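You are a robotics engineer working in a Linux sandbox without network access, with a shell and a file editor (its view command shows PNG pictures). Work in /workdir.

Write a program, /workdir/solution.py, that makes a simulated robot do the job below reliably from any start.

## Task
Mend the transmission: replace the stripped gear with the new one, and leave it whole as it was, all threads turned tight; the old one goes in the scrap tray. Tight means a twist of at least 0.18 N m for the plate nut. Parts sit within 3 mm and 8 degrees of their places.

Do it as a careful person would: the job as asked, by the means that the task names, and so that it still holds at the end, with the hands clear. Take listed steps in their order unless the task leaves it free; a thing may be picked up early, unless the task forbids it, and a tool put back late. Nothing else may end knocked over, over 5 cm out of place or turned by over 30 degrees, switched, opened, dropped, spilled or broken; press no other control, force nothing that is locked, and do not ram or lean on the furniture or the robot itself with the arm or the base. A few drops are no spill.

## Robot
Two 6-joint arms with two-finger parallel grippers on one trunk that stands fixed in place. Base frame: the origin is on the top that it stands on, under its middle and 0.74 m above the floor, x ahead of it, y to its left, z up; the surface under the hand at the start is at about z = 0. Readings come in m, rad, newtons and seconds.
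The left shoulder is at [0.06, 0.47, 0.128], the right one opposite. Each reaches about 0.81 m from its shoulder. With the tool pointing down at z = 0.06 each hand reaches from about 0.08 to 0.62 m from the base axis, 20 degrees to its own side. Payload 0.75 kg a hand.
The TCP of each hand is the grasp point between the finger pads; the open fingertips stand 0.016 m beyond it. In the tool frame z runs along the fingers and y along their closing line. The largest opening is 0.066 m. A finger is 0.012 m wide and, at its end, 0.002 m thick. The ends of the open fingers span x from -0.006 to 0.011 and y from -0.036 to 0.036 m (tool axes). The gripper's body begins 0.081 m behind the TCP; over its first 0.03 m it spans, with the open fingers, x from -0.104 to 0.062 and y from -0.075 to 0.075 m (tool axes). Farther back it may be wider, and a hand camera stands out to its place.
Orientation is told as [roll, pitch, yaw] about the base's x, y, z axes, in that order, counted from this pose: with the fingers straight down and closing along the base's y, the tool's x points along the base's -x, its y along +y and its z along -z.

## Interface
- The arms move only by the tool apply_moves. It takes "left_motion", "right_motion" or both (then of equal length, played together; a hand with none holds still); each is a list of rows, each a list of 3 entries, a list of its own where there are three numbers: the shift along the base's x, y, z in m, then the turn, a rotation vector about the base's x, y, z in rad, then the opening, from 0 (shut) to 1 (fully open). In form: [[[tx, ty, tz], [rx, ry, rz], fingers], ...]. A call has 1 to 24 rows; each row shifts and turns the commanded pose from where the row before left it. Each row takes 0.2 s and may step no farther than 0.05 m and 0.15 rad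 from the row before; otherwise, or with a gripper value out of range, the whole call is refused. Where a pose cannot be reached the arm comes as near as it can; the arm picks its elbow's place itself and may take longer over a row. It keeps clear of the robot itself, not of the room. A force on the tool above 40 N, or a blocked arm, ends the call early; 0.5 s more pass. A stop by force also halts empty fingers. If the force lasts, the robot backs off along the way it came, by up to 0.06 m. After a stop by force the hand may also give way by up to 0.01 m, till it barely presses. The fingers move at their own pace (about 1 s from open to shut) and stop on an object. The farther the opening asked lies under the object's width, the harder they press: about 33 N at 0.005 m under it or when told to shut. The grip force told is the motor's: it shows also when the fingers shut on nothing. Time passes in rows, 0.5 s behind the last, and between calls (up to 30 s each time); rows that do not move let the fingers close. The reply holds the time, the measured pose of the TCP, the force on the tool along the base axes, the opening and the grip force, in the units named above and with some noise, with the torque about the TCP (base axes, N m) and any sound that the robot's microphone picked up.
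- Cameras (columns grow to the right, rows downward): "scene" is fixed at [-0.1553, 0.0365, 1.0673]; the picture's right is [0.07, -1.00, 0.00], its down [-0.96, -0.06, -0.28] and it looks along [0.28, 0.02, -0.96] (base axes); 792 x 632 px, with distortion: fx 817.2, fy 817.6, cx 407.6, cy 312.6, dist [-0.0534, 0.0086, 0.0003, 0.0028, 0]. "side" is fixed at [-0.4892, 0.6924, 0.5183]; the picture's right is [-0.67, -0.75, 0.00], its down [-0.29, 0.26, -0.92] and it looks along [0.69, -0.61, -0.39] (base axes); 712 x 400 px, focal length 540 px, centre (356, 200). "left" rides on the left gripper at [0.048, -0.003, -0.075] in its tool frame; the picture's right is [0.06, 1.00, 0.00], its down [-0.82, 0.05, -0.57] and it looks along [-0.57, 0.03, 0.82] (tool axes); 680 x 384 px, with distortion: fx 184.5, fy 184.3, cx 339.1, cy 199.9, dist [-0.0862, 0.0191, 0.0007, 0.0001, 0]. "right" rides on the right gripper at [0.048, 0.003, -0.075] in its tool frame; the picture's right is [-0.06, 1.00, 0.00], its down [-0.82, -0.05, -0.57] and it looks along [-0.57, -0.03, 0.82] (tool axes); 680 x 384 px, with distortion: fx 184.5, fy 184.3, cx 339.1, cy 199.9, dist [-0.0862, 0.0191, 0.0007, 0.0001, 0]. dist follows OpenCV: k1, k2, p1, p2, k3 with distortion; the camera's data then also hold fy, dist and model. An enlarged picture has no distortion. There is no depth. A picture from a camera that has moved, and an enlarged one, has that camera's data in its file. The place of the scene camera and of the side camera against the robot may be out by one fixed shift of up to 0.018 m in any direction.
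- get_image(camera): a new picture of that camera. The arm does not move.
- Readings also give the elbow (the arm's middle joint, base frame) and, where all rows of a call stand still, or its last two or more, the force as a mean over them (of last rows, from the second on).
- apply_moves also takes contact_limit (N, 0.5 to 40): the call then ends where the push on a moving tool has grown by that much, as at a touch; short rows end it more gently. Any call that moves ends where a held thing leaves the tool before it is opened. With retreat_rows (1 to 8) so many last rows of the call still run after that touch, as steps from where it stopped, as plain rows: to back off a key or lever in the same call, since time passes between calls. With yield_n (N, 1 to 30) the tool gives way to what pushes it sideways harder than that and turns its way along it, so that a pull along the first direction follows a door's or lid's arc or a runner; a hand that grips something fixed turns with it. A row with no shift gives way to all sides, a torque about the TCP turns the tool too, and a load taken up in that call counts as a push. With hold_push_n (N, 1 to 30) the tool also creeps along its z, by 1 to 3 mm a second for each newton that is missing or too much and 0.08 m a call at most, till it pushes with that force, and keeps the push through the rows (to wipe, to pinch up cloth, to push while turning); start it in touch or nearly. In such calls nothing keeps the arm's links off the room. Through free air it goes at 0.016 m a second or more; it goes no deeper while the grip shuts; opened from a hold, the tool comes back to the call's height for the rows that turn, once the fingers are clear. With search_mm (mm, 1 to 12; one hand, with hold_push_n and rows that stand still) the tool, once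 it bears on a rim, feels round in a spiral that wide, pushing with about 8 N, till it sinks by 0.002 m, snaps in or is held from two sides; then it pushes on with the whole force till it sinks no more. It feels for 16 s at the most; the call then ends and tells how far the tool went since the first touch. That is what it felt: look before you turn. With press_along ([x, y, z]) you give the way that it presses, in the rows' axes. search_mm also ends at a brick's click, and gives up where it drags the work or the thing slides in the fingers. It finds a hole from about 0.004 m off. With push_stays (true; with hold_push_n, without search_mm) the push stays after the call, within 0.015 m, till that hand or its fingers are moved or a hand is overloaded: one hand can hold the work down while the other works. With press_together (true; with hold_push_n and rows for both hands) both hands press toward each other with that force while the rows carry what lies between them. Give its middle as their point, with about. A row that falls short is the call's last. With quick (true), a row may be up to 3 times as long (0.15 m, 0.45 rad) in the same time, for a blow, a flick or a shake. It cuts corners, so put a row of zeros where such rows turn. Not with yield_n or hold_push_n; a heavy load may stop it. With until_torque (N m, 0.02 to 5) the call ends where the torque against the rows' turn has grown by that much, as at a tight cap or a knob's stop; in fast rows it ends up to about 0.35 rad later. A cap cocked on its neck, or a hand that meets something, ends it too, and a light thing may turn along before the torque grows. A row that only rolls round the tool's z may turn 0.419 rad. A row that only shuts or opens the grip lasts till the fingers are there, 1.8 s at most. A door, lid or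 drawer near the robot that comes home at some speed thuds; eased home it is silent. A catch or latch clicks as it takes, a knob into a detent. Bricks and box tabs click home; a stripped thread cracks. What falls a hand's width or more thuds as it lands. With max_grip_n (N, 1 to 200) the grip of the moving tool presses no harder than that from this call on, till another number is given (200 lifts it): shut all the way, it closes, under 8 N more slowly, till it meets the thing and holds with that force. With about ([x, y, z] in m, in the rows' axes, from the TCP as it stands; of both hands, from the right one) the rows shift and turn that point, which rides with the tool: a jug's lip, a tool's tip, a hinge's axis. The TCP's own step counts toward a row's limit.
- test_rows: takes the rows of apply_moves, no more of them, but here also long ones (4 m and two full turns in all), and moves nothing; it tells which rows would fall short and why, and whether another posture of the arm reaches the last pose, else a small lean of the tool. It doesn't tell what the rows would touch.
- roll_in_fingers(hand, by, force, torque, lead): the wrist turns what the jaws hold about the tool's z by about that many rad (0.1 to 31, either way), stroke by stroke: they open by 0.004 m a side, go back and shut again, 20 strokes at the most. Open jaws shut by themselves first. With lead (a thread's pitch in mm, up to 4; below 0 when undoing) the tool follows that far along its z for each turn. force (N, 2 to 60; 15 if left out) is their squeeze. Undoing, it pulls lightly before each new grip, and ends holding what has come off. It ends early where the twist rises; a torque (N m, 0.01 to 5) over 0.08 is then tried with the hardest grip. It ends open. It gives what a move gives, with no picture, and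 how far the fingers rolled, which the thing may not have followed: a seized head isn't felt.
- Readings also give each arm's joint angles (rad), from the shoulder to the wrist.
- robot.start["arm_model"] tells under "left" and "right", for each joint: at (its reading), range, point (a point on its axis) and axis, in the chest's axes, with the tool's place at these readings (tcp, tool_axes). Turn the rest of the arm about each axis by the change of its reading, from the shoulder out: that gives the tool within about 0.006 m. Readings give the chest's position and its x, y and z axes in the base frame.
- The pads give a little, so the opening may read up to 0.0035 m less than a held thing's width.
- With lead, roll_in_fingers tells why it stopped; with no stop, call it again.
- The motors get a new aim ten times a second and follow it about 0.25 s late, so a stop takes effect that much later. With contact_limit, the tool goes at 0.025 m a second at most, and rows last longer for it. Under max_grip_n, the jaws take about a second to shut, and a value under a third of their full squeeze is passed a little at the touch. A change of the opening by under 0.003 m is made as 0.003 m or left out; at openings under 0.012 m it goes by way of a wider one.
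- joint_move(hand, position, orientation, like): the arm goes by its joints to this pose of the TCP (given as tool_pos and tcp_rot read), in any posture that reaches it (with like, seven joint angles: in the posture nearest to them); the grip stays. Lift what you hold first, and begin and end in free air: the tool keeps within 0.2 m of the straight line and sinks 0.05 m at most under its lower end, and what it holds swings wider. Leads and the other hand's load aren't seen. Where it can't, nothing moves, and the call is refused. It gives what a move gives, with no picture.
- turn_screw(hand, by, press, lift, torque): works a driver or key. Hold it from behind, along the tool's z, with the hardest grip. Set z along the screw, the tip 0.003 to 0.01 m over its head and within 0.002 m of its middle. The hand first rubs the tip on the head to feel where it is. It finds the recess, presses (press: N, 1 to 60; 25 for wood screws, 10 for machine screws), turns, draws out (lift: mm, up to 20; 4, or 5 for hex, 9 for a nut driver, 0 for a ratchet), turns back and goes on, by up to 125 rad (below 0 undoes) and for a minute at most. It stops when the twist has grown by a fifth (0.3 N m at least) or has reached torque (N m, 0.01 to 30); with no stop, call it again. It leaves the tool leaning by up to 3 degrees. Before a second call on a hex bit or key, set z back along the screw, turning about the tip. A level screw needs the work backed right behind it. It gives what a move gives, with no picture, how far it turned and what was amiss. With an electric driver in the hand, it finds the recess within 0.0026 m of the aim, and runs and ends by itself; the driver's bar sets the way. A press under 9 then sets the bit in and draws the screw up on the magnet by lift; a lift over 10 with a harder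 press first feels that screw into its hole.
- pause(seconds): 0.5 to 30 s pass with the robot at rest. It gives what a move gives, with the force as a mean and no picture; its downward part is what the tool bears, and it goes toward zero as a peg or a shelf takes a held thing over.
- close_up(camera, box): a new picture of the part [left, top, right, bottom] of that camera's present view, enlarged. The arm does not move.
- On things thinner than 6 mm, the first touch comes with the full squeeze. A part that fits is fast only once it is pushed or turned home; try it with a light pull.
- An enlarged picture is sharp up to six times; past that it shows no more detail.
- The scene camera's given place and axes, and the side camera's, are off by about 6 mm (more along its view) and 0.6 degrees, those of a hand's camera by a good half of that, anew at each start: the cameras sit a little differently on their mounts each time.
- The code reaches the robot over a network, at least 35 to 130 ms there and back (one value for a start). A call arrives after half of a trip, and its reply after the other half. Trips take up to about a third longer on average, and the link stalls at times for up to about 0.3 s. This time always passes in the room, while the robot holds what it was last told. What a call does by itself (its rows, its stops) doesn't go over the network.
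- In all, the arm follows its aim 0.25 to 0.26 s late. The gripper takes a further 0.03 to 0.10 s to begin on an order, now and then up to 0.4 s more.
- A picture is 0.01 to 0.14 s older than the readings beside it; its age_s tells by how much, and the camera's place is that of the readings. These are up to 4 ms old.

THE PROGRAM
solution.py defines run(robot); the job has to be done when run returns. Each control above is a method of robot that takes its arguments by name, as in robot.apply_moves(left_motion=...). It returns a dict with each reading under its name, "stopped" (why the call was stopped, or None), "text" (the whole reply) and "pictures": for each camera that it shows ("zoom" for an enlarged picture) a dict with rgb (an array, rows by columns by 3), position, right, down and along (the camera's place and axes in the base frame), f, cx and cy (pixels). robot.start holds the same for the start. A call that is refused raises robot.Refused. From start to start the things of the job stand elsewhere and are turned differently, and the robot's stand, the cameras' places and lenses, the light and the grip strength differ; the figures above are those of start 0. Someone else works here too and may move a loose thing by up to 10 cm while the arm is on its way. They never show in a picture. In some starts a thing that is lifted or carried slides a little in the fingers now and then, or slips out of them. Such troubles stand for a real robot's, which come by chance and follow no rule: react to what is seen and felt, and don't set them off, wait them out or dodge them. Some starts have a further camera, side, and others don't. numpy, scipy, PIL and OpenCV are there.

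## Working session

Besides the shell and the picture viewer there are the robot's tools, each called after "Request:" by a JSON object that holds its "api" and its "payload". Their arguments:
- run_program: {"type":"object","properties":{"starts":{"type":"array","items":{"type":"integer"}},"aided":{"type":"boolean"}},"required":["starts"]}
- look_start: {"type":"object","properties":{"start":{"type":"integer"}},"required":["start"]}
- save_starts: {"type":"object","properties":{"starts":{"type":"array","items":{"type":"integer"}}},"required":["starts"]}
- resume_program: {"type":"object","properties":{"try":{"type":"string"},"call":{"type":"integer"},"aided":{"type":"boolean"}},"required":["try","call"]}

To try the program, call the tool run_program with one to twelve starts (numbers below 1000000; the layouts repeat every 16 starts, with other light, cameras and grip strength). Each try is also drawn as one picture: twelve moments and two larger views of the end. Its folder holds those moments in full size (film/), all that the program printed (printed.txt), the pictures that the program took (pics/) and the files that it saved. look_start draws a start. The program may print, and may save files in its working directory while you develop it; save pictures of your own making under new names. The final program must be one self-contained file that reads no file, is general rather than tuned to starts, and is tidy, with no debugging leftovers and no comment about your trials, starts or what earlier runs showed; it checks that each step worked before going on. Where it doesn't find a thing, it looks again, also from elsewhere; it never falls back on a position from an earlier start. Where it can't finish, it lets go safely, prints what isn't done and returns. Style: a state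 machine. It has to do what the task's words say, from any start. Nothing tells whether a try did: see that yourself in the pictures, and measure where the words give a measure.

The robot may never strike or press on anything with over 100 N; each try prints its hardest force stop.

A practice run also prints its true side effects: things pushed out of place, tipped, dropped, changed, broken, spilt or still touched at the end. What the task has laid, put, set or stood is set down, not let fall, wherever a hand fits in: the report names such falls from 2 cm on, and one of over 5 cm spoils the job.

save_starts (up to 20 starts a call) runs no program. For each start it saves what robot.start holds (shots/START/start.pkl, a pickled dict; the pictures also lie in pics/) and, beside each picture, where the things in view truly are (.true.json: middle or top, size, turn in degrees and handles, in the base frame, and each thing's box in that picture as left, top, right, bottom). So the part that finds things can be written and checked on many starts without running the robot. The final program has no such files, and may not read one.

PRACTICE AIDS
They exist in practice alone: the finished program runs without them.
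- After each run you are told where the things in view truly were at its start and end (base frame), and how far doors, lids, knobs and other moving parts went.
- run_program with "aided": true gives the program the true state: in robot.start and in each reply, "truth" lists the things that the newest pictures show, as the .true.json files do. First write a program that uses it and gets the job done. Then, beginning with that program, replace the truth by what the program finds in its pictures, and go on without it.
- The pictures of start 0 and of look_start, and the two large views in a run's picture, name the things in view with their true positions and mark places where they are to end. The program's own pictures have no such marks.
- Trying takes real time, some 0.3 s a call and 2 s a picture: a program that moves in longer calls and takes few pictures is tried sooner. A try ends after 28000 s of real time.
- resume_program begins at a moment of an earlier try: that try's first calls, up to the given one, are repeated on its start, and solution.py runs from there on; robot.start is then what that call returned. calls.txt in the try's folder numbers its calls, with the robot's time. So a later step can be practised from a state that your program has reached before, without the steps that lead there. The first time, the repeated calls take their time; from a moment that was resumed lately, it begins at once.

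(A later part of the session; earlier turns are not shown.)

```bash
cd /workdir; cat src/a_vision.py
```

```text
from dataclasses import dataclass
from itertools import product

import cv2
import numpy as np
from scipy.spatial.transform import Rotation

MM, DEG = 1e-3, np.pi / 180
EX, EY, EZ = np.eye(3)


# --------------------------------------------------------------------------- poses

def frame(p=(0, 0, 0), R=np.eye(3)):
    T = np.eye(4)
    T[:3, :3], T[:3, 3] = R, p
    return T


def rot(w):
    return Rotation.from_rotvec(w).as_matrix()


def rotvec(R):
    return Rotation.from_matrix(R[:3, :3]).as_rotvec()


def upright(p, yaw=0.0):
    return frame(p, rot(yaw * EZ))


def yaw_of(T):
    return np.arctan2(T[1, 0], T[0, 0])


def inv(T):
    return frame(-T[:3, :3].T @ T[:3, 3], T[:3, :3].T)


def apply(T, points):
    return np.asarray(points, float) @ T[:3, :3].T + T[:3, 3]


def nudge(T, x):
    """T turned by x[:3] and shifted by x[3:] in its own axes."""
    return T @ frame(x[3:], rot(x[:3]))


def between(A, B):
    """The nudge that takes A to B."""
    D = inv(A) @ B
    return np.r_[rotvec(D), D[:3, 3]]


def shifted(T, d):
    return frame(T[:3, 3] + d, T[:3, :3])


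def adjoint(T):
    """Maps a small nudge of the frame T into the axes and origin that T is given in."""
    R = T[:3, :3]
    return np.block([[R, np.zeros((3, 3))], [np.cross(T[:3, 3], R.T).T, R]])


def wrap(a, period=2 * np.pi):
    return (a + period / 2) % period - period / 2


def spread(turn, shift):
    """A pose covariance from standard deviations in degrees and millimetres."""
    return np.diag(np.r_[np.ones(3) * turn * DEG, np.ones(3) * shift * MM] ** 2)


# --------------------------------------------------------------------------- pictures

BLUE, RED, GREEN, YELLOW, LIGHT, DARK, ANY = range(7)


def channels(rgb):
    """How blue, red, green, yellow, light and dark each pixel is."""
    r, g, b = np.moveaxis(np.maximum(rgb, 0), -1, 0)
    total = r + g + b + 30
    light = np.log(total) / 3
    return np.stack([1.5 * (b - r) / total, 1.5 * (r - np.maximum(g, b)) / total,
                     3 * (g - np.maximum(r, b)) / total, 2.5 * (np.minimum(r, g) - b) / total,
                     light, -light], -1)


class View:
    """A picture with its camera. Points are given in the camera's axes."""

    def __init__(self, picture):
        self.rgb = picture["rgb"].astype(np.float32)
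        self.size = np.array(self.rgb.shape[1::-1])
        u, _, vt = np.linalg.svd(np.array([picture[k] for k in ("right", "down", "along")]).T)
        self.told = frame(picture["position"], u @ vt)
        self.pose = self.told
        self.f = np.array([picture["f"], picture.get("fy", picture["f"])])
        self.centre = np.array([picture["cx"], picture["cy"]]) - 0.5
        self.dist = picture.get("dist")
        self.covered = np.zeros(self.rgb.shape[:2], np.uint8)

    def project(self, Q):
        xy = Q[..., :2] / np.maximum(Q[..., 2:], 1e-3)
        if self.dist is not None:
            k1, k2, p1, p2, k3 = self.dist
            x, y = xy[..., 0], xy[..., 1]
            r2 = x * x + y * y
            bent = np.minimum(r2, 9.0)
            xy = xy * (1 + bent * (k1 + bent * (k2 + bent * k3)))[..., None] + np.stack(
                [2 * p1 * x * y + p2 * (r2 + 2 * x * x), p1 * (r2 + 2 * y * y) + 2 * p2 * x * y], -1)
        return xy * self.f + self.centre

    def pixel(self, points):
        return self.project(apply(inv(self.pose), points))

    def sample(self, uv, image=None, how=cv2.INTER_CUBIC):
        uv = uv.astype(np.float32)
        return cv2.remap(self.rgb if image is None else image, uv[..., 0], uv[..., 1], how,
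                         borderMode=cv2.BORDER_REPLICATE)

    def shows(self, uv, margin=3):
        inside = ((uv > margin) & (uv < self.size - 1 - margin)).all(-1)
        u, v = np.moveaxis(uv.clip(0, self.size - 1).round().astype(int), -1, 0)
        return inside & (self.covered[v, u] == 0)

    def on_level(self, centre, n, step):
        """The picture laid flat round a point, n pixels to each side, and where it shows anything."""
        s = np.arange(-n, n + 1) * step
        Q = apply(inv(self.pose), centre + np.stack(np.broadcast_arrays(s, s[:, None], 0), -1))
        uv = self.project(Q)
        fine = self.f[0] * step / np.linalg.norm(Q[n, n])
        smooth = cv2.GaussianBlur(self.rgb, (0, 0), max(0.5 * fine, 0.3))
        return self.sample(uv, smooth, cv2.INTER_LINEAR), self.shows(uv) & (Q[..., 2] > 0.02)

    def box_round(self, points, grow=0):
        """The part of the picture that holds these points; None if they lie outside."""
        uv = self.pixel(points)
        low, high = np.maximum(uv.min(0) - grow, 0), np.minimum(uv.max(0) + grow, self.size)
        return [int(x) for x in (*low, *high)] if (high - low).min() > 12 else None

    def cover(self, Q, grow=3):
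        """Marks the hull of these points as hidden."""
        Q = Q[Q[:, 2] > 0.005]
        if len(Q):
            hull = cv2.convexHull(self.project(Q).clip(-2e4, 2e4).astype(np.int32))
            cv2.fillConvexPoly(self.covered, hull, 1)
            cv2.polylines(self.covered, [hull], True, 1, 2 * grow + 1)


# --------------------------------------------------------------------------- edge models
# An edge model has a row for each point on an edge: the point, the edge's direction, a
# direction toward the edge's inner side, and the channel that is higher on that side.

ALIKE = 25  # so many points on the edges tell as much as one independent pixel


def line(a, b, inward, channel, n):
    a, b = np.array(a, float), np.array(b, float)
    t = (np.arange(n)[:, None] + 0.5) / n
    return np.c_[a + t * (b - a), np.tile(np.r_[(b - a) / np.linalg.norm(b - a), inward, channel], (n, 1))]


def circle(centre, r, channel, n=32, side=1, arc=(0, 2 * np.pi)):
    a = arc[0] + (np.arange(n) + 0.5) / n * (arc[1] - arc[0])
    out = np.c_[np.cos(a), np.sin(a), 0 * a]
    return np.c_[centre + r * out, np.cross(EZ, out), -side * out, np.full(n, channel)]


def polygon(corners, channel, n, side=1):
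    """The outline of a level polygon whose corners run anticlockwise."""
    sides = np.roll(corners, -1, 0) - corners
    t = 0.12 + 0.76 * (np.arange(n)[:, None] + 0.5) / n
    points = (corners[:, None] + t * sides[:, None]).reshape(-1, 3)
    along = np.repeat(sides / np.linalg.norm(sides, axis=1, keepdims=True), n, 0)
    return np.c_[points, along, side * np.cross(EZ, along), np.full(len(points), channel)]


def ring(centre, r, n, phase=0.0):
    a = phase + np.arange(n) * 2 * np.pi / n
    return centre + np.c_[r * np.cos(a), r * np.sin(a), 0 * a]


def moved(T, edges):
    R = T[:3, :3].T
    return np.c_[apply(T, edges[:, :3]), edges[:, 3:6] @ R, edges[:, 6:9] @ R, edges[:, 9]]


def unhidden(edges, eye, posts=(), boxes=()):
    """The edges not hidden by upright cylinders (x, y, r, foot, top) or boxes (low, high)."""
    P = edges[:, :3]
    d = eye - P + 1e-9
    hidden = np.zeros(len(P), bool)
    for x, y, r, foot, top in posts:
        t0, t1 = ((foot - P[:, 2]) / d[:, 2]).clip(0.002), (top - P[:, 2]) / d[:, 2]
        q = P[:, :2] - [x, y]
        t = (-(q * d[:, :2]).sum(1) / (d[:, :2] ** 2).sum(1)).clip(t0, np.maximum(t0, t1))
        hidden |= (t1 > t0) & (np.linalg.norm(q + t[:, None] * d[:, :2], axis=1) < r)
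    for low, high in boxes:
        a, b = (low - P) / d, (high - P) / d
        hidden |= np.maximum(np.minimum(a, b).max(1), 0.003) < np.maximum(a, b).min(1)
    return edges[~hidden]


def in_picture(view, pose, edges):
    """Pixels of the edge points, with their directions and outward normals in the picture."""
    Q = moved(pose, edges)
    uv = view.project(Q[:, :3])
    along = view.project(Q[:, :3] + 1e-4 * Q[:, 3:6]) - uv
    along /= np.linalg.norm(along, axis=1, keepdims=True) + 1e-12
    normal = np.c_[-along[:, 1], along[:, 0]]
    inward = view.project(Q[:, :3] + 1e-4 * Q[:, 6:9]) - uv
    return uv, along, -normal * np.sign((normal * inward).sum(1) + 1e-12)[:, None]


def find_edges(view, uv, along, normal, channel, reach):
    """For each point, how far along its normal the picture shows that kind of edge (or NaN)."""
    s = np.arange(-np.ceil(reach) - 2, np.ceil(reach) + 2.01, 0.5)
    across = uv[:, None] + s[None, :, None] * normal[:, None]
    profile = sum(view.sample(across + k * along[:, None]) for k in (-1, 0, 1)) / 3
    slope = np.linalg.norm(profile[:, 2:] - profile[:, :-2], axis=2)[:, 2:-2]
    level = channels(profile)
    step = level[:, :-6] - level[:, 6:]
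    step = np.concatenate([step, np.abs(step).max(-1, keepdims=True)], -1)
    step = np.take_along_axis(step, channel[:, None, None], 2)[..., 0]
    s = s[3:-3]
    peak = np.zeros(slope.shape, bool)
    peak[:, 1:-1] = (slope[:, 1:-1] >= slope[:, :-2]) & (slope[:, 1:-1] > slope[:, 2:])
    score = np.where(peak & (step > 0.02), np.sqrt(step.clip(0, 0.25) * slope), 0)
    score = score * np.exp(-0.5 * (s / reach) ** 2)
    i, k = np.arange(len(uv)), score.argmax(1).clip(1, len(s) - 2)
    a, b, c = slope[i, k - 1], slope[i, k], slope[i, k + 1]
    return np.where(score[i, k] > 0, s[k] + 0.25 * (a - c) / np.minimum(a - 2 * b + c, -1e-6), np.nan)


class Fit:
    """A model's pose in a camera's axes, refined on the picture's edges from a first guess.

    model(eye) gives the edges that show from the point eye. The prior is a pose and its
    covariance. Afterwards share tells what part of the edges was found where it should be.
    """

    def __init__(self, view, model, prior, cov, guess=None, reaches=(6, 4, 3, 2, 2)):
        self.view, self.prior, self.pose = view, prior, prior if guess is None else guess
        self.share, self.count, self.info = 0.0, 0, np.zeros((6, 6))
        self.stiffness = stiffness = np.linalg.inv(cov)
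        for reach in reaches:
            edges = model(inv(self.pose)[:3, 3])
            uv, along, normal = in_picture(view, self.pose, edges)
            seen = view.shows(uv)
            self.edges = edges = edges[seen]
            if len(edges) < 8:
                self.share, self.count = 0.0, 0
                break
            offset = find_edges(view, uv[seen], along[seen], normal[seen], edges[:, 9].astype(int), reach)
            ok = ~np.isnan(offset)
            P, n = edges[ok, :3], normal[seen][ok]
            target = uv[seen][ok] + offset[ok, None] * n
            for _ in range(3):
                Q = apply(self.pose, P)
                miss = ((view.project(Q) - target) * n).sum(1)
                g = np.c_[n * view.f, -(n * view.f * Q[:, :2]).sum(1) / Q[:, 2]] / Q[:, 2:] @ self.pose[:3, :3]
                J = np.c_[np.cross(P, g), g]
                weight = (1 + (miss / (0.35 * reach)) ** 2) ** -2
                self.info = J.T @ (weight[:, None] * J)
                pull = J.T @ (weight * miss) + stiffness @ between(prior, self.pose)
                self.pose = nudge(self.pose, -np.linalg.solve(self.info + stiffness, pull))
            self.good = np.zeros(len(edges), bool)
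            self.good[ok] = np.abs(miss) < 0.35 * reaches[-1]
            self.count = int(self.good.sum())
            self.share = self.count / len(edges)
        off = between(prior, self.pose)
        self.strain = off @ stiffness @ off
        self.merit = self.count - 0.5 * len(self.edges) - self.strain

    def cautious(self):
        """The step from the prior and its covariance, given that the points on one edge err together."""
        cov = np.linalg.inv(self.info / ALIKE + self.stiffness)
        return cov @ (self.info + self.stiffness) @ between(self.prior, self.pose) / ALIKE, cov


def rough_pose(view, model, prior, cov, rng):
    """A pose drawn from a wide prior and narrowed down until the model's contrasts show."""
    maps = channels(cv2.GaussianBlur(view.rgb, (0, 0), 1.0))
    mean, shape = np.zeros(6), cov
    for _ in range(12):
        pose = nudge(prior, mean)
        edges = model(inv(pose)[:3, 3])
        edges = edges[edges[:, 9] != ANY]
        if len(edges) < 8:
            break
        edges = edges[::max(1, len(edges) // 160)]
        normal, channel = in_picture(view, pose, edges)[2], edges[:, 9].astype(int)
        x = rng.multivariate_normal(mean, shape, 400, method="cholesky")
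        points = np.einsum("kij,nj->kni", rot(x[:, :3]), edges[:, :3]) + x[:, None, 3:]
        uv = view.project(apply(prior, points))
        gap = np.clip(0.6 * np.median(((uv - uv.mean(0)) * normal).sum(-1).std(0)), 1.5, 12)
        inner, outer = (maps[p[..., 1], p[..., 0], channel] for p in (
            (uv + k * gap * normal).clip(0, view.size - 1).round().astype(int) for k in (-1, 1)))
        score = ((inner - outer).clip(-0.05, 0.25) * view.shows(uv)).sum(1)
        best = x[np.argsort(-score)[:30]]
        mean, shape = best.mean(0), 0.75 * np.cov(best.T) + 0.25 * shape
    return nudge(prior, mean)


def search_fit(view, model, prior, cov, enough, tries=6, **options):
    """The best of several fits: from the prior itself, then from rough searches round it."""
    rng = np.random.default_rng(0)
    best = Fit(view, model, prior, cov, **options)
    for _ in range(tries):
        if best.share >= enough:
            break
        fit = Fit(view, model, prior, cov, rough_pose(view, model, prior, cov, rng), **options)
        if fit.merit > best.merit:
            best = fit
    return best


def sweep(view, edges, centre, half, step, turns, count):
    """The likeliest poses of a flat edge model within half of a centre on its level, best first."""
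    level = edges[:, 2].mean() * EZ
    pad, n = int(np.hypot(*edges[:, :2].T).max() / step) + 2, int(half / step)
    rgb, shown = view.on_level(centre + level, n + pad, step)
    down, across = np.gradient(channels(cv2.GaussianBlur(rgb, (0, 0), 1.0)), axis=(0, 1))
    slope = (across + 1j * down).astype(np.complex64) * shown[..., None]
    slope /= np.abs(slope) + 0.012
    fields = [*np.moveaxis(slope, -1, 0).copy(), 0.75 * slope[..., LIGHT] ** 2 + 0.25 * slope[..., BLUE] ** 2]
    scores = np.zeros((len(turns), 2 * n + 1, 2 * n + 1), np.float32)
    for score, turn in zip(scores, turns):
        for row in moved(upright([0, 0, 0], turn), edges):
            (u, v), channel = (row[:2] / step).round().astype(int) + pad, int(row[9])
            facing = complex(row[6], -row[7]) ** (2 if channel == ANY else 1)
            score += (fields[channel][v:v + 2 * n + 1, u:u + 2 * n + 1] * facing).real
    best, poses = scores.max(0), []
    for _ in range(count):
        v, u = np.unravel_index(best.argmax(), best.shape)
        poses.append(upright(centre + step * np.array([u - n, v - n, 0]), turns[scores[:, v, u].argmax()]))
        cv2.circle(best, (int(u), int(v)), max(pad // 3, 2), -1e9, -1)
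    return poses


def polish(view, model, pose, half, turn):
    """The pose within half and turn of this one, on its level, at which a model's top face matches best."""
    edges = model(apply(inv(pose), view.pose[:3, 3]))
    if len(edges) < 8:
        return pose
    top = edges[edges[:, 2] > edges[:, 2].max() - 0.002]
    step = min(1.5 * DEG, 0.0008 / np.hypot(*top[:, :2].T).max())
    turns = yaw_of(pose) + step * np.arange(-int(turn / step), int(turn / step) + 1)
    return sweep(view, top, pose[:3, 3], half, 0.0004, turns, 1)[0]
```

```bash
cd /workdir; cat src/b_arm.py src/c_models.py
```

```text
# --------------------------------------------------------------------------- arms

TOOL_DOWN = np.diag([-1.0, 1, -1])
JOINTS = [0, 1, 3, 4, 5, 6]
FULL_OPENING = 0.066
TOUCH, SIDE_TOUCH = 9.0, 19.0                            # more force than friction alone shows
PASSING = np.radians([0.1, 0.15, 0.15, 0.3, 0.3, 0.3])   # joint errors that change with posture and load

# A soft joint needs its aim to lead it: to bear the arm's weight (sag) and to overcome its friction
# (slack). Both have a fixed part and a part that grows with each metre of lever.
SAG = np.radians([[0, 0.5, 0.1, 0, 0, 0], [0, 3.1, 2, 0, 0, 0]])
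SLACK = np.radians([[0.14, 0.3, 0.42, 0.14, 0.22, 0.16], [0, 1, 0, 0, 0, 0]])
STIFFNESS = np.array([480.0, 480, 480, 80, 80, 80])      # N m per rad of lead


class Trouble(Exception):
    """A step did not go as it should."""


def tool(p, yaw):
    return frame(p, rot(yaw * EZ) @ TOOL_DOWN)


def heading(T):
    return yaw_of(T[:3, :3] @ TOOL_DOWN)


class Arm:
    """One arm, steered joint by joint so that its friction can be led.

    Its poses are true ones: the readings corrected by steady and by passing joint offsets and
    by a shift of the base, which a Kalman filter learns from the hand camera's pictures.
    """

    def __init__(self, robot, side):
        self.robot, self.side, self.reply = robot, side, robot.start
        model, chest = robot.start["arm_model"][side], np.array(robot.start["chest position"])
        self.zero, self.limits, self.points, axes = (
            np.array(model[key])[JOINTS] for key in ("at", "range", "point", "axis"))
        self.points = self.points + chest
        self.axes = axes / np.linalg.norm(axes, axis=1, keepdims=True)
        self.home = frame(model["tcp"] + chest, Rotation.from_matrix(np.transpose(model["tool_axes"])).as_matrix())
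        self.passing, self.steady, self.base = np.zeros(6), np.zeros(6), np.eye(4)
        self.cov = np.diag(np.r_[PASSING, np.radians([1.2, 1, 1, 3, 3, 3, 2]), 10 * MM, 10 * MM, 1.5 * MM] ** 2)
        self.drift, self.friction = np.zeros(6), np.ones(6)
        self.opening, self.q = FULL_OPENING, self.zero
        self.take_reply(robot.start)
        self.command, self.adrift = self.reading(), True

    def __getitem__(self, name):
        return self.reply[f"{self.side}_{name}"]

    def reading(self):
        return frame(self["tool_pos"], Rotation.from_euler("xyz", self["tcp_rot"]).as_matrix() @ TOOL_DOWN)

    def take_reply(self, reply):
        self.reply, before = reply, self.q
        q = np.array(self["joint angles"])[JOINTS]
        T, J = self.chain(q)
        J = J[3:]
        self.q = q + J.T @ np.linalg.solve(J @ J.T + 0.09 * np.eye(3), between(T, self.reading())[3:])
        kept = np.exp(-np.linalg.norm(self.q - before) / 0.8 - 0.02)
        self.passing = kept * self.passing
        self.cov[:6] *= kept
        self.cov[:, :6] *= kept
        self.cov[:6, :6] += np.diag((1 - kept ** 2) * PASSING ** 2)

    # ----- kinematics

    def chain(self, q):
        """The tool's pose at these joint angles, and the Jacobian in the tool's axes."""
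        G, axes, points = np.eye(4), [], []
        for axis, point, R in zip(self.axes, self.points, rot(self.axes * (q - self.zero)[:, None])):
            axes.append(G[:3, :3] @ axis)
            points.append(apply(G, point))
            G = G @ frame(point - R @ point, R)
        T = G @ self.home
        return T, np.c_[axes @ T[:3, :3], np.cross(axes, T[:3, 3] - points) @ T[:3, :3]].T

    @property
    def offsets(self):
        return self.steady + self.passing

    def pose_at(self, q):
        return self.base @ self.chain(q + self.offsets)[0]

    @property
    def pose(self):
        return self.pose_at(self.q)

    def solve(self, T, q=None):
        """The joint angles for a true pose, nearest to q or else with the elbow up; None if out of reach."""
        goal, fresh = inv(self.base) @ T, q is None
        if fresh:
            ahead, aim = self.home[:2, 3] - self.points[0, :2], goal[:2, 3] - self.points[0, :2]
            swing = wrap(np.arctan2(*aim[::-1]) - np.arctan2(*ahead[::-1])) * self.axes[0, 2]
            q = np.array([self.zero[0] + swing, 0.3, 1.6, 0, 1.25, 0]) - self.offsets
            q[5] += wrap(heading(goal) - heading(self.chain(q + self.offsets)[0])) * np.sign(self.axes[5, 2])
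        for _ in range(25):
            now, J = self.chain(q + self.offsets)
            miss = between(now, goal)
            if np.abs(miss).max() < 1e-6:
                if fresh:
                    q[5] = wrap(q[5])
                room = np.minimum(q - self.limits[:, 0], self.limits[:, 1] - q)
                return q if room.min() > 0.04 and room[2] > 0.12 else None
            step = np.linalg.solve(J.T @ J + 1e-7 * np.eye(6), J.T @ miss)
            q = q + step * min(1, 0.3 / np.abs(step).max())
        return None

    def reaches(self, T):
        """Whether the arm gets to this pose with its elbow bent and its wrist not wound up."""
        q = self.solve(T)
        return q is not None and q[2] > 40 * DEG and abs(q[5]) < 160 * DEG

    # ----- calibration

    def sensitivity(self):
        """How the tool's true pose changes with the filter's state."""
        T, J = self.chain(self.q + self.offsets)
        return np.c_[J, J, adjoint(inv(T))[:, 2:]]

    def learn(self, H, spread_before, change, spread_after):
        """Takes in a measurement that moved a quantity H @ state and narrowed its spread."""
        gain = self.cov @ H.T @ np.linalg.inv(spread_before)
        x = gain @ change
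        self.passing, self.steady = self.passing + x[:6], self.steady + x[6:12]
        self.base = nudge(self.base, np.r_[0, 0, x[12:]])
        self.cov = self.cov - gain @ (spread_before - spread_after) @ gain.T

    def doubt(self):
        """Opens the filter to new pictures again."""
        self.cov[6:12, 6:12] += np.diag(PASSING ** 2)

    # ----- motion

    def play(self, joint_rows, openings=None, **options):
        """Sends these joint aims as rows; tells whether they all ran."""
        rows = []
        for q, self.opening in zip(joint_rows, openings or [self.opening] * len(joint_rows)):
            T = self.chain(q)[0]
            rows.append([(T[:3, 3] - self.command[:3, 3]).tolist(),
                         rotvec(T[:3, :3] @ self.command[:3, :3].T).tolist(), float(self.opening / FULL_OPENING)])
            self.command = T
        if any(np.linalg.norm(shift) > 0.049 or np.linalg.norm(turn) > 0.147 for shift, turn, _ in rows):
            options["quick"] = True
        while rows:
            self.take_reply(self.robot.apply_moves(**{f"{self.side}_motion": rows[:24]}, **options))
            rows = rows[24:]
            if self.reply["stopped"] or "out of reach" in self.reply["text"]:
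                # The arm holds on where it is, and the lead that bears its weight is only roughly known.
                self.command, self.adrift = self.chain(self.rest)[0], True
                return False
        return True

    def resync(self):
        """Makes sure of the commanded pose after a call that ended early. For free air only."""
        self.drift = np.zeros(6)
        T = self.chain(self.rest)[0]
        angles = Rotation.from_matrix(T[:3, :3] @ TOOL_DOWN).as_euler("xyz")
        self.take_reply(self.robot.joint_move(hand=self.side, position=T[:3, 3].tolist(),
                                              orientation=angles.tolist(), like=list(self["joint angles"])))
        self.command, self.adrift = T, False

    def path(self, goal, pace):
        """Joint angles along the straight way to a pose, at most pace metres apart."""
        end = self.solve(goal)
        if end is None:
            raise Trouble(f"the {self.side} arm cannot reach {goal[:3, 3].round(3)}")
        start, roll = self.pose, np.r_[np.zeros(5), end[5] - self.q[5]]
        x = between(start, self.pose_at(end - roll))
        n = int(max(np.linalg.norm(x[3:]) / pace, np.linalg.norm(x[:3]) / 0.1, abs(roll[5]) / 0.3)) + 1
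        q, way = self.q, [self.q]
        for t in np.arange(1, n + 1) / n:
            q = self.solve(nudge(start, t * x), q)
            if q is None:
                q = self.q + t * (end - roll - self.q)
            way.append(q + t * roll)
        return np.array(way)

    def lever(self, q):
        """How fast each joint lifts the tool."""
        T, J = self.chain(q + self.offsets)
        return J[3:].T @ T[2, :3]

    def aims(self, q, direction=0, push=0.0):
        """The aims that bring joints moving in this direction to q, and press down there with so many newtons."""
        lever = self.lever(q)
        slack = self.friction * (SLACK[0] + SLACK[1] * np.abs(lever))
        return q + self.drift + SAG[0] + SAG[1] * lever + slack * direction - push * lever / STIFFNESS

    @property
    def rest(self):
        return self.aims(self.q)

    @property
    def pushed(self):
        """The upward force on the tool."""
        return self["contact_force"][2]

    @property
    def touches(self):
        return abs(self.pushed) > TOUCH or np.hypot(*self["contact_force"][:2]) > SIDE_TOUCH

    def move(self, goal, pace=0.035, free=True, push=0.0):
        """Goes straight to a pose. In free air the joints' lead is learnt; push adds a downward force."""
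        way = self.path(goal, pace)
        J = self.chain(way[-1] + self.offsets)[1]
        lever = np.maximum(np.linalg.norm(J[3:], axis=0), 0.05)
        travel = np.ptp(way, axis=0) * lever
        far = travel.max() > 0.03
        moving = travel > np.array([0.9, 0.9, 0.9, 0, 0, 0.3]) * MM
        if not far:
            # Stiff joints with little to do stay as they are; the wrist makes up for them.
            weighted = J / np.array([DEG, DEG, DEG, 0.3 * MM, 0.3 * MM, MM])[:, None]
            change = np.where(moving, 0, way[0] - way[-1])
            change[moving] = -np.linalg.lstsq(weighted[:, moving], weighted @ change, rcond=None)[0]
            way = way + np.linspace(0, 1, len(way))[:, None] * change
            moving &= np.abs(way[-1] - way[0]) * lever > 0.15 * MM
        direction = np.sign(np.diff(way, axis=0)) * moving
        if not self.play(list(map(self.aims, way[1:], direction, np.linspace(0, push, len(way))[1:]))):
            raise Trouble(f"the {self.side} arm was stopped: {self.reply['stopped'] or 'out of reach'}")
        if free and not self.touches:
            short = ((way[-1] - self.q) * moving).clip(-0.02, 0.02)
            self.drift = (self.drift + 0.5 * short).clip(-1.5 * DEG, 1.5 * DEG)
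            if not far:
                self.friction = (self.friction + 0.15 * short * direction[-1] / SLACK.sum(0)).clip(0.6, 1.6)

    def miss(self, goal):
        """How far the tool is from a pose: sideways, in height and in angle."""
        T = self.pose
        d = T[:3, 3] - goal[:3, 3]
        return np.hypot(*d[:2]), abs(d[2]), np.linalg.norm(between(goal, T)[:3])

    def settle(self, goal, sideways=0.7 * MM, height=1.5 * MM, angle=0.8 * DEG, tries=6):
        """Corrects the pose until it is this near the goal or the tool touches something."""
        for _ in range(tries):
            if np.all(np.less(self.miss(goal), (sideways, height, angle))) or self.touches:
                break
            self.move(goal)

    def lower_until_touch(self):
        while self.pushed < TOUCH and self.pose[2, 3] > 0.018:
            self.move(shifted(self.pose, -0.006 * EZ), free=False)

    def twist(self, angle, push=0.0, step=0.4, **options):
        """Turns the tool about its own axis, anticlockwise from above; tells whether it got all the way."""
        rest = self.aims(self.q, push=push)
        turns = np.linspace(0, angle, int(abs(angle) / step) + 2)[1:] * np.sign(self.axes[5, 2])
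        return self.play([rest + turn * np.eye(6)[5] for turn in turns], **options)

    def lifts(self):
        """Pulls lightly; tells whether the held part comes up."""
        before = self.pose
        self.move(shifted(before, 0.005 * EZ), 0.003, free=False)
        return self.pose[2, 3] - before[2, 3] > 0.003

    def press(self, force):
        """Presses down harder and harder, until something snaps in or the push reads this much."""
        q = self.q
        for push in range(12, 80, 6):
            if not self.play([self.aims(q, push=push)] * 2) or "snap" in self.reply["text"] or self.pushed > force:
                break
        self.play([self.aims(q)] * 3)

    def torque_up(self, torque):
        """Turns clockwise in small steps until the twist reads this much; tells whether it about did."""
        peak = 0.0
        for step in range(20):
            self.twist(-0.085, step=0.045)
            peak = max(peak, self["moment"][2])
            if peak > torque or (step > 5 and peak < 0.3 * torque):
                break
        return peak > 0.8 * torque

    def jiggle(self, push=12.0):
        """Presses down while the wrist circles and rocks, so that a part finds its way past a chamfer."""
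        rest = self.aims(self.q, push=push)
        self.play([rest + min(t / 3, 1) * DEG * np.array([0, 0, 0, 1.2 * np.cos(t), 1.2 * np.sin(t), 3 * np.sin(2 * t)])
                   for t in np.arange(1, 15) * 0.9] + [rest])

    def set_fingers(self, opening, **options):
        """Lets the joints rest, then opens or shuts the fingers."""
        self.play([self.rest] * 4, [self.opening] * 2 + [np.clip(opening, 0, FULL_OPENING)] * 2, **options)


# --------------------------------------------------------------------------- the transmission
# Its frame has the origin on the table under its middle and y along its length. A part's frame
# has the origin in the middle of its foot and x toward a corner of its bore.

MID_SHAFT, OUT_SHAFT, MOTOR, STUD = 0.0137, -0.0244, 0.048, 0.0859
MID_TOP, OUT_HEX, OUT_TOP, STUD_TOP, PLATE_TOP = 0.1198, 0.1355, 0.1455, 0.1279, 0.1165
MODULE = 0.00127


def cog(z, teeth, tip, root, channel, phase=0.0, widths=(0.00066, 0.00138), side=1):
    tooth = np.array([[root, -widths[1], z], [tip, -widths[0], z], [tip, widths[0], z], [root, widths[1], z]])
    turns = rot((phase + np.arange(teeth)[:, None] * 2 * np.pi / teeth) * EZ)
    return polygon(np.einsum("kij,nj->kni", turns, tooth).reshape(-1, 3), channel, 1, side)


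def spur(z, teeth, channel, phase=0.0):
    tip = MODULE * (teeth + 2) / 2
    return cog(z, teeth, tip, tip - 0.00275, channel, phase)


def bore(z, channel):
    return polygon(ring(z * EZ, 0.00756, 6), channel, 5)


def holes(z, pitch, channel):
    return np.vstack([circle(c, 0.004, channel, 10) for c in ring(z * EZ, pitch, 6, 30 * DEG)])


def oblong(x0, x1, y0, y1, z):
    return np.array([[x0, y0, z], [x1, y0, z], [x1, y1, z], [x0, y1, z]])


def drum(r, foot, top, rim, channel):
    """A chamfered cylinder: its outline, and the near half of the rim of its top face."""
    def edges(eye):
        toward, half = np.arctan2(eye[1], eye[0]), np.arccos(min(1, r / np.hypot(*eye[:2])))
        return np.vstack([circle(top * EZ, r, channel, 28, arc=(toward + half, toward + 2 * np.pi - half)),
                          circle(foot * EZ, r, channel, 24, arc=(toward - 0.9 * half, toward + 0.9 * half)),
                          circle(rim[1] * EZ, rim[0], LIGHT, 16, arc=(toward - half, toward + half))])
    return edges


def fixed(*edges):
    edges = np.vstack(edges)
    return lambda eye: edges


KNOB, KNOB_FOOT = (cog(z, 12, 0.013, 0.0114, channel, 0, (0.00094, 0.0023))
                   for z, channel in ((0.0201, ANY), (0.0063, DARK)))
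NUT_HOLE = circle(0.0201 * EZ, 0.00326, DARK, 20)
BEARINGS = np.vstack([circle([0, y, 0.0095], r, channel, 28, side) for y in (MID_SHAFT, OUT_SHAFT)
                      for r, channel, side in ((0.0141, BLUE, -1), (0.0119, RED, 1))])
PLATE = np.vstack([BEARINGS] + [edges for s in (-1, 1) for edges in (
    line([s * 0.0218, -0.098, 0.009], [s * 0.0218, 0.098, 0.009], -s * EX, ANY, 50),
    line([-0.02, s * 0.0999, 0.009], [0.02, s * 0.0999, 0.009], -s * EY, ANY, 20),
    circle([0, s * STUD, 0.009], 0.0033, BLUE, 16, -1))])


def nut_edges(eye):
    near = KNOB_FOOT[:, :2] @ eye[:2] > 0.009 * np.hypot(*eye[:2])
    return np.vstack([KNOB, NUT_HOLE, KNOB_FOOT[near]])


def pulley_edges(eye):
    return np.vstack([drum(0.0213, 0.0002, 0.0173, (0.021, 0.0175), RED)(eye), bore(0.0176, DARK)])


def spacer_edges(eye):
    return np.vstack([drum(0.0105, 0.0005, 0.0097, (0.0105, 0.0098), YELLOW)(eye),
                      circle(0.0102 * EZ, 0.00815, ANY, 24)])


@dataclass(eq=False)
class Thing:
    name: str
    edges: callable       # its edge model as seen from a point
    face: np.ndarray      # a flat edge model to search for it
    radius: float         # its outline is a rectangle of these half sides, grown by this radius
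    height: float
    period: float         # the least turn after which it looks the same; 0 if it is round
    half: tuple = (0, 0)
    doubt: float = 0.4    # mm by which its model may be out in height
    pose: np.ndarray = None

    def hull(self, grow=0.0):
        """Points round the thing."""
        rim = ring(0 * EZ, self.radius + grow, 16, 0.1)
        rim[:, :2] += np.sign(rim[:, :2]) * self.half
        if any(self.half):
            rim = np.vstack([rim * [1, k, 1] for k in (1, 0.75, 0.5, 0.25)])
        return np.vstack([rim - grow * EZ, rim + (self.height + grow) * EZ])

    def prism(self, pose):
        return [*pose[:2, 3], yaw_of(pose), *self.half, self.radius, pose[2, 3] + self.height]

    def turns(self, yaw):
        """All the turns at which to look for it, as near to this one as may be."""
        return yaw + np.arange(-self.period / 2, self.period / 2 + 1e-6, 6 * DEG)


@dataclass(eq=False)
class Part(Thing):
    width: float = 0.0    # what the fingers read on it
    tips: float = 0.002   # how high over its foot the fingertips take it
    y: float = 0.0        # where its foot sits in the transmission
    foot: float = 0.0
    clear: float = 0.0    # the top of what it slides over
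    entry: float = 0.0    # where the fit gets close
    keyed: bool = False   # it goes on only at certain turns
    side: str = ""        # the arm that handles it, and that hand's heading at the transmission
    heading: float = 0.0
    swing: tuple = ()     # for a nut, the headings between which the hand can turn it
    place: str = "rig"    # rig, hand, table, tray or lost
    home: bool = True     # on the rig, it is seated and fastened
    jammed: bool = False  # on the rig, it has to come off again
    spot: tuple = None    # its pose and the hand's heading where it is put aside


def gear(name, teeth, pitch, colour, **more):
    radius = MODULE * (teeth + 2) / 2
    edges = fixed(spur(0.0127, teeth, ANY), holes(0.0127, pitch, ANY), bore(0.0127, ANY))
    face = np.vstack([holes(0.0127, pitch, DARK), bore(0.0127, DARK), circle(0.0127 * EZ, radius - MODULE, colour)])
    return Part(name, edges, face, radius, 0.0127, 60 * DEG, keyed=True, **more)


def nut(y, swing, side, heading):
    return Part(f"{side} nut", nut_edges, np.vstack([KNOB, NUT_HOLE, NUT_HOLE]), 0.013, 0.0201, 30 * DEG,
                width=0.0233, tips=0.008, y=y, foot=PLATE_TOP, clear=STUD_TOP, entry=STUD_TOP,
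                side=side, heading=heading, swing=tuple(np.radians(swing)))


def make_parts():
    left, right = dict(side="left", heading=-90 * DEG), dict(side="right", heading=90 * DEG)
    middle, out = dict(y=MID_SHAFT, clear=MID_TOP, entry=MID_TOP), dict(y=OUT_SHAFT, clear=OUT_TOP, entry=OUT_HEX)
    return {part.name: part for part in (
        nut(STUD, (-200, 60), **left), nut(-STUD, (-75, 135), **right),
        Part("keeper", drum(0.011, 0.0005, 0.0145, (0.0102, 0.0152), GREEN), circle(0.015 * EZ, 0.011, GREEN),
             0.011, 0.0152, 0, width=0.0211, tips=0.003, foot=0.1358, **dict(out, entry=OUT_TOP), **right),
        Part("pulley", pulley_edges, np.vstack([circle(0.0176 * EZ, 0.0212, RED), bore(0.0176, DARK)]),
             0.0213, 0.0176, 60 * DEG, width=0.0406, foot=0.117, keyed=True, **out, **right),
        Part("plate", fixed(PLATE), BEARINGS, 0.002, 0.009, 180 * DEG, (0.02, 0.098),
             width=0.0435, foot=0.1075, keyed=True, **dict(out, y=0), **right),
        Part("spacer", spacer_edges, np.vstack([circle(0.01 * EZ, 0.0105, YELLOW), circle(0.01 * EZ, 0.008, DARK)]),
             0.0105, 0.0102, 0, width=0.0198, foot=0.0965, **out, **right),
        gear("output gear", 36, 0.0142, ANY, width=0.0435, foot=0.0838, **out, **right),
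        Part("pinion", fixed(spur(0.0235, 24, LIGHT, 7.5 * DEG), bore(0.0235, ANY)),
             np.vstack([circle(0.0235 * EZ, 0.0152, YELLOW), bore(0.0235, DARK)]),
             0.0165, 0.0235, 60 * DEG, width=0.0285, tips=0.009, foot=0.0828, keyed=True, **middle, **left),
        gear("old gear", 42, 0.0165, RED, width=0.0518, foot=0.0701, **middle, side="right", heading=-60 * DEG),
        gear("new gear", 42, 0.0165, LIGHT, width=0.0518, foot=0.0701, **middle, **left,
             place="lost", home=False))}


def make_tray():
    rim, foot = (polygon(oblong(-a, a, -b, b, z), RED, 22) for a, b, z in ((0.0557, 0.0657, 0.025), (0.0497, 0.0597, 0.001)))

    def outline(eye):
        wall_shows = (np.cross(rim[:, 3:6], rim[:, :3] - foot[:, :3]) * (eye - rim[:, :3])).sum(1) > 0
        return np.where(wall_shows[:, None], foot, rim)
    return Thing("scrap tray", outline, rim, 0.005, 0.025, 180 * DEG, (0.05, 0.06), doubt=4)


FRAME = np.vstack(
    [polygon(oblong(-0.034, -0.0259, -0.0601, 0, 0.0665), BLUE, 10, -1),
     polygon(ring([0, MID_SHAFT, MID_TOP], 0.0054, 6, 90 * DEG), ANY, 4),
     circle([0, OUT_SHAFT, OUT_TOP], 0.003, ANY, 16), circle([0, MOTOR, 0.0825], 0.0026, LIGHT, 12)]
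    + [circle([0, y, 0.0675], 0.01527, BLUE, 28, -1) for y in (MID_SHAFT, OUT_SHAFT)]
    + [edges for s in (-1, 1) for edges in (
        circle([0, s * STUD, STUD_TOP], 0.00202, ANY, 16),
        polygon(ring([0, s * STUD, 0.1068], 0.00706, 6), BLUE, 3, -1),
        line([s * 0.0369, -0.098, 0.0638], [s * 0.0369, 0.098, 0.0638], -s * EX, BLUE, 50),
        line([-0.033, s * 0.1048, 0.0638], [0.033, s * 0.1048, 0.0638], -s * EY, BLUE, 20))])
POSTS = [(0, MID_SHAFT, 0.0073, 0.067, 0.117), (0, OUT_SHAFT, 0.0073, 0.067, 0.133),
         (0, OUT_SHAFT, 0.004, 0.13, 0.1435), (0, OUT_SHAFT, 0.01, 0.067, 0.0838), (0, MOTOR, 0.009, 0.07, 0.082)]
POSTS += [(0, s * STUD, r, foot, top) for s in (-1, 1) for r, foot, top in ((0.007, 0.066, 0.1065), (0.003, 0.1, 0.1265))]


def unhidden_on_rig(edges, eye, parts):
    """The edges, in the transmission's frame, that neither its own posts nor these parts on it hide."""
    posts = [(0, p.y, p.radius + 0.0005, p.foot, p.foot + p.height) for p in parts if p.name != "plate"]
    boxes = [(np.array([-0.0225, -0.1005, p.foot]), np.array([0.0225, 0.1005, PLATE_TOP]))
             for p in parts if p.name == "plate"]
    return unhidden(edges, eye, POSTS + posts, boxes)


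def rig_model(parts):
    """The edge model of the transmission with these parts on it."""
    def edges(eye):
        shown = [unhidden_on_rig(FRAME, eye, parts)]
        for part in parts:
            if part.name in ("plate", "keeper"):
                seat = upright([0, part.y, part.foot])
                others = [other for other in parts if other is not part]
                shown.append(unhidden_on_rig(moved(seat, part.edges(eye - seat[:3, 3])), eye, others))
        return np.vstack(shown)
    return edges


def make_rig(parts):
    """The whole transmission, which is found by the blue plate with its red bearing."""
    face = np.vstack([polygon(oblong(-0.022, 0.022, -0.1, 0.1, PLATE_TOP), BLUE, 14),
                      moved(upright([0, 0, 0.1075]), BEARINGS[:len(BEARINGS) // 2])])
    return Thing("transmission", rig_model(parts), face, 0.002, 0.067, 360 * DEG, (0.035, 0.103))
```

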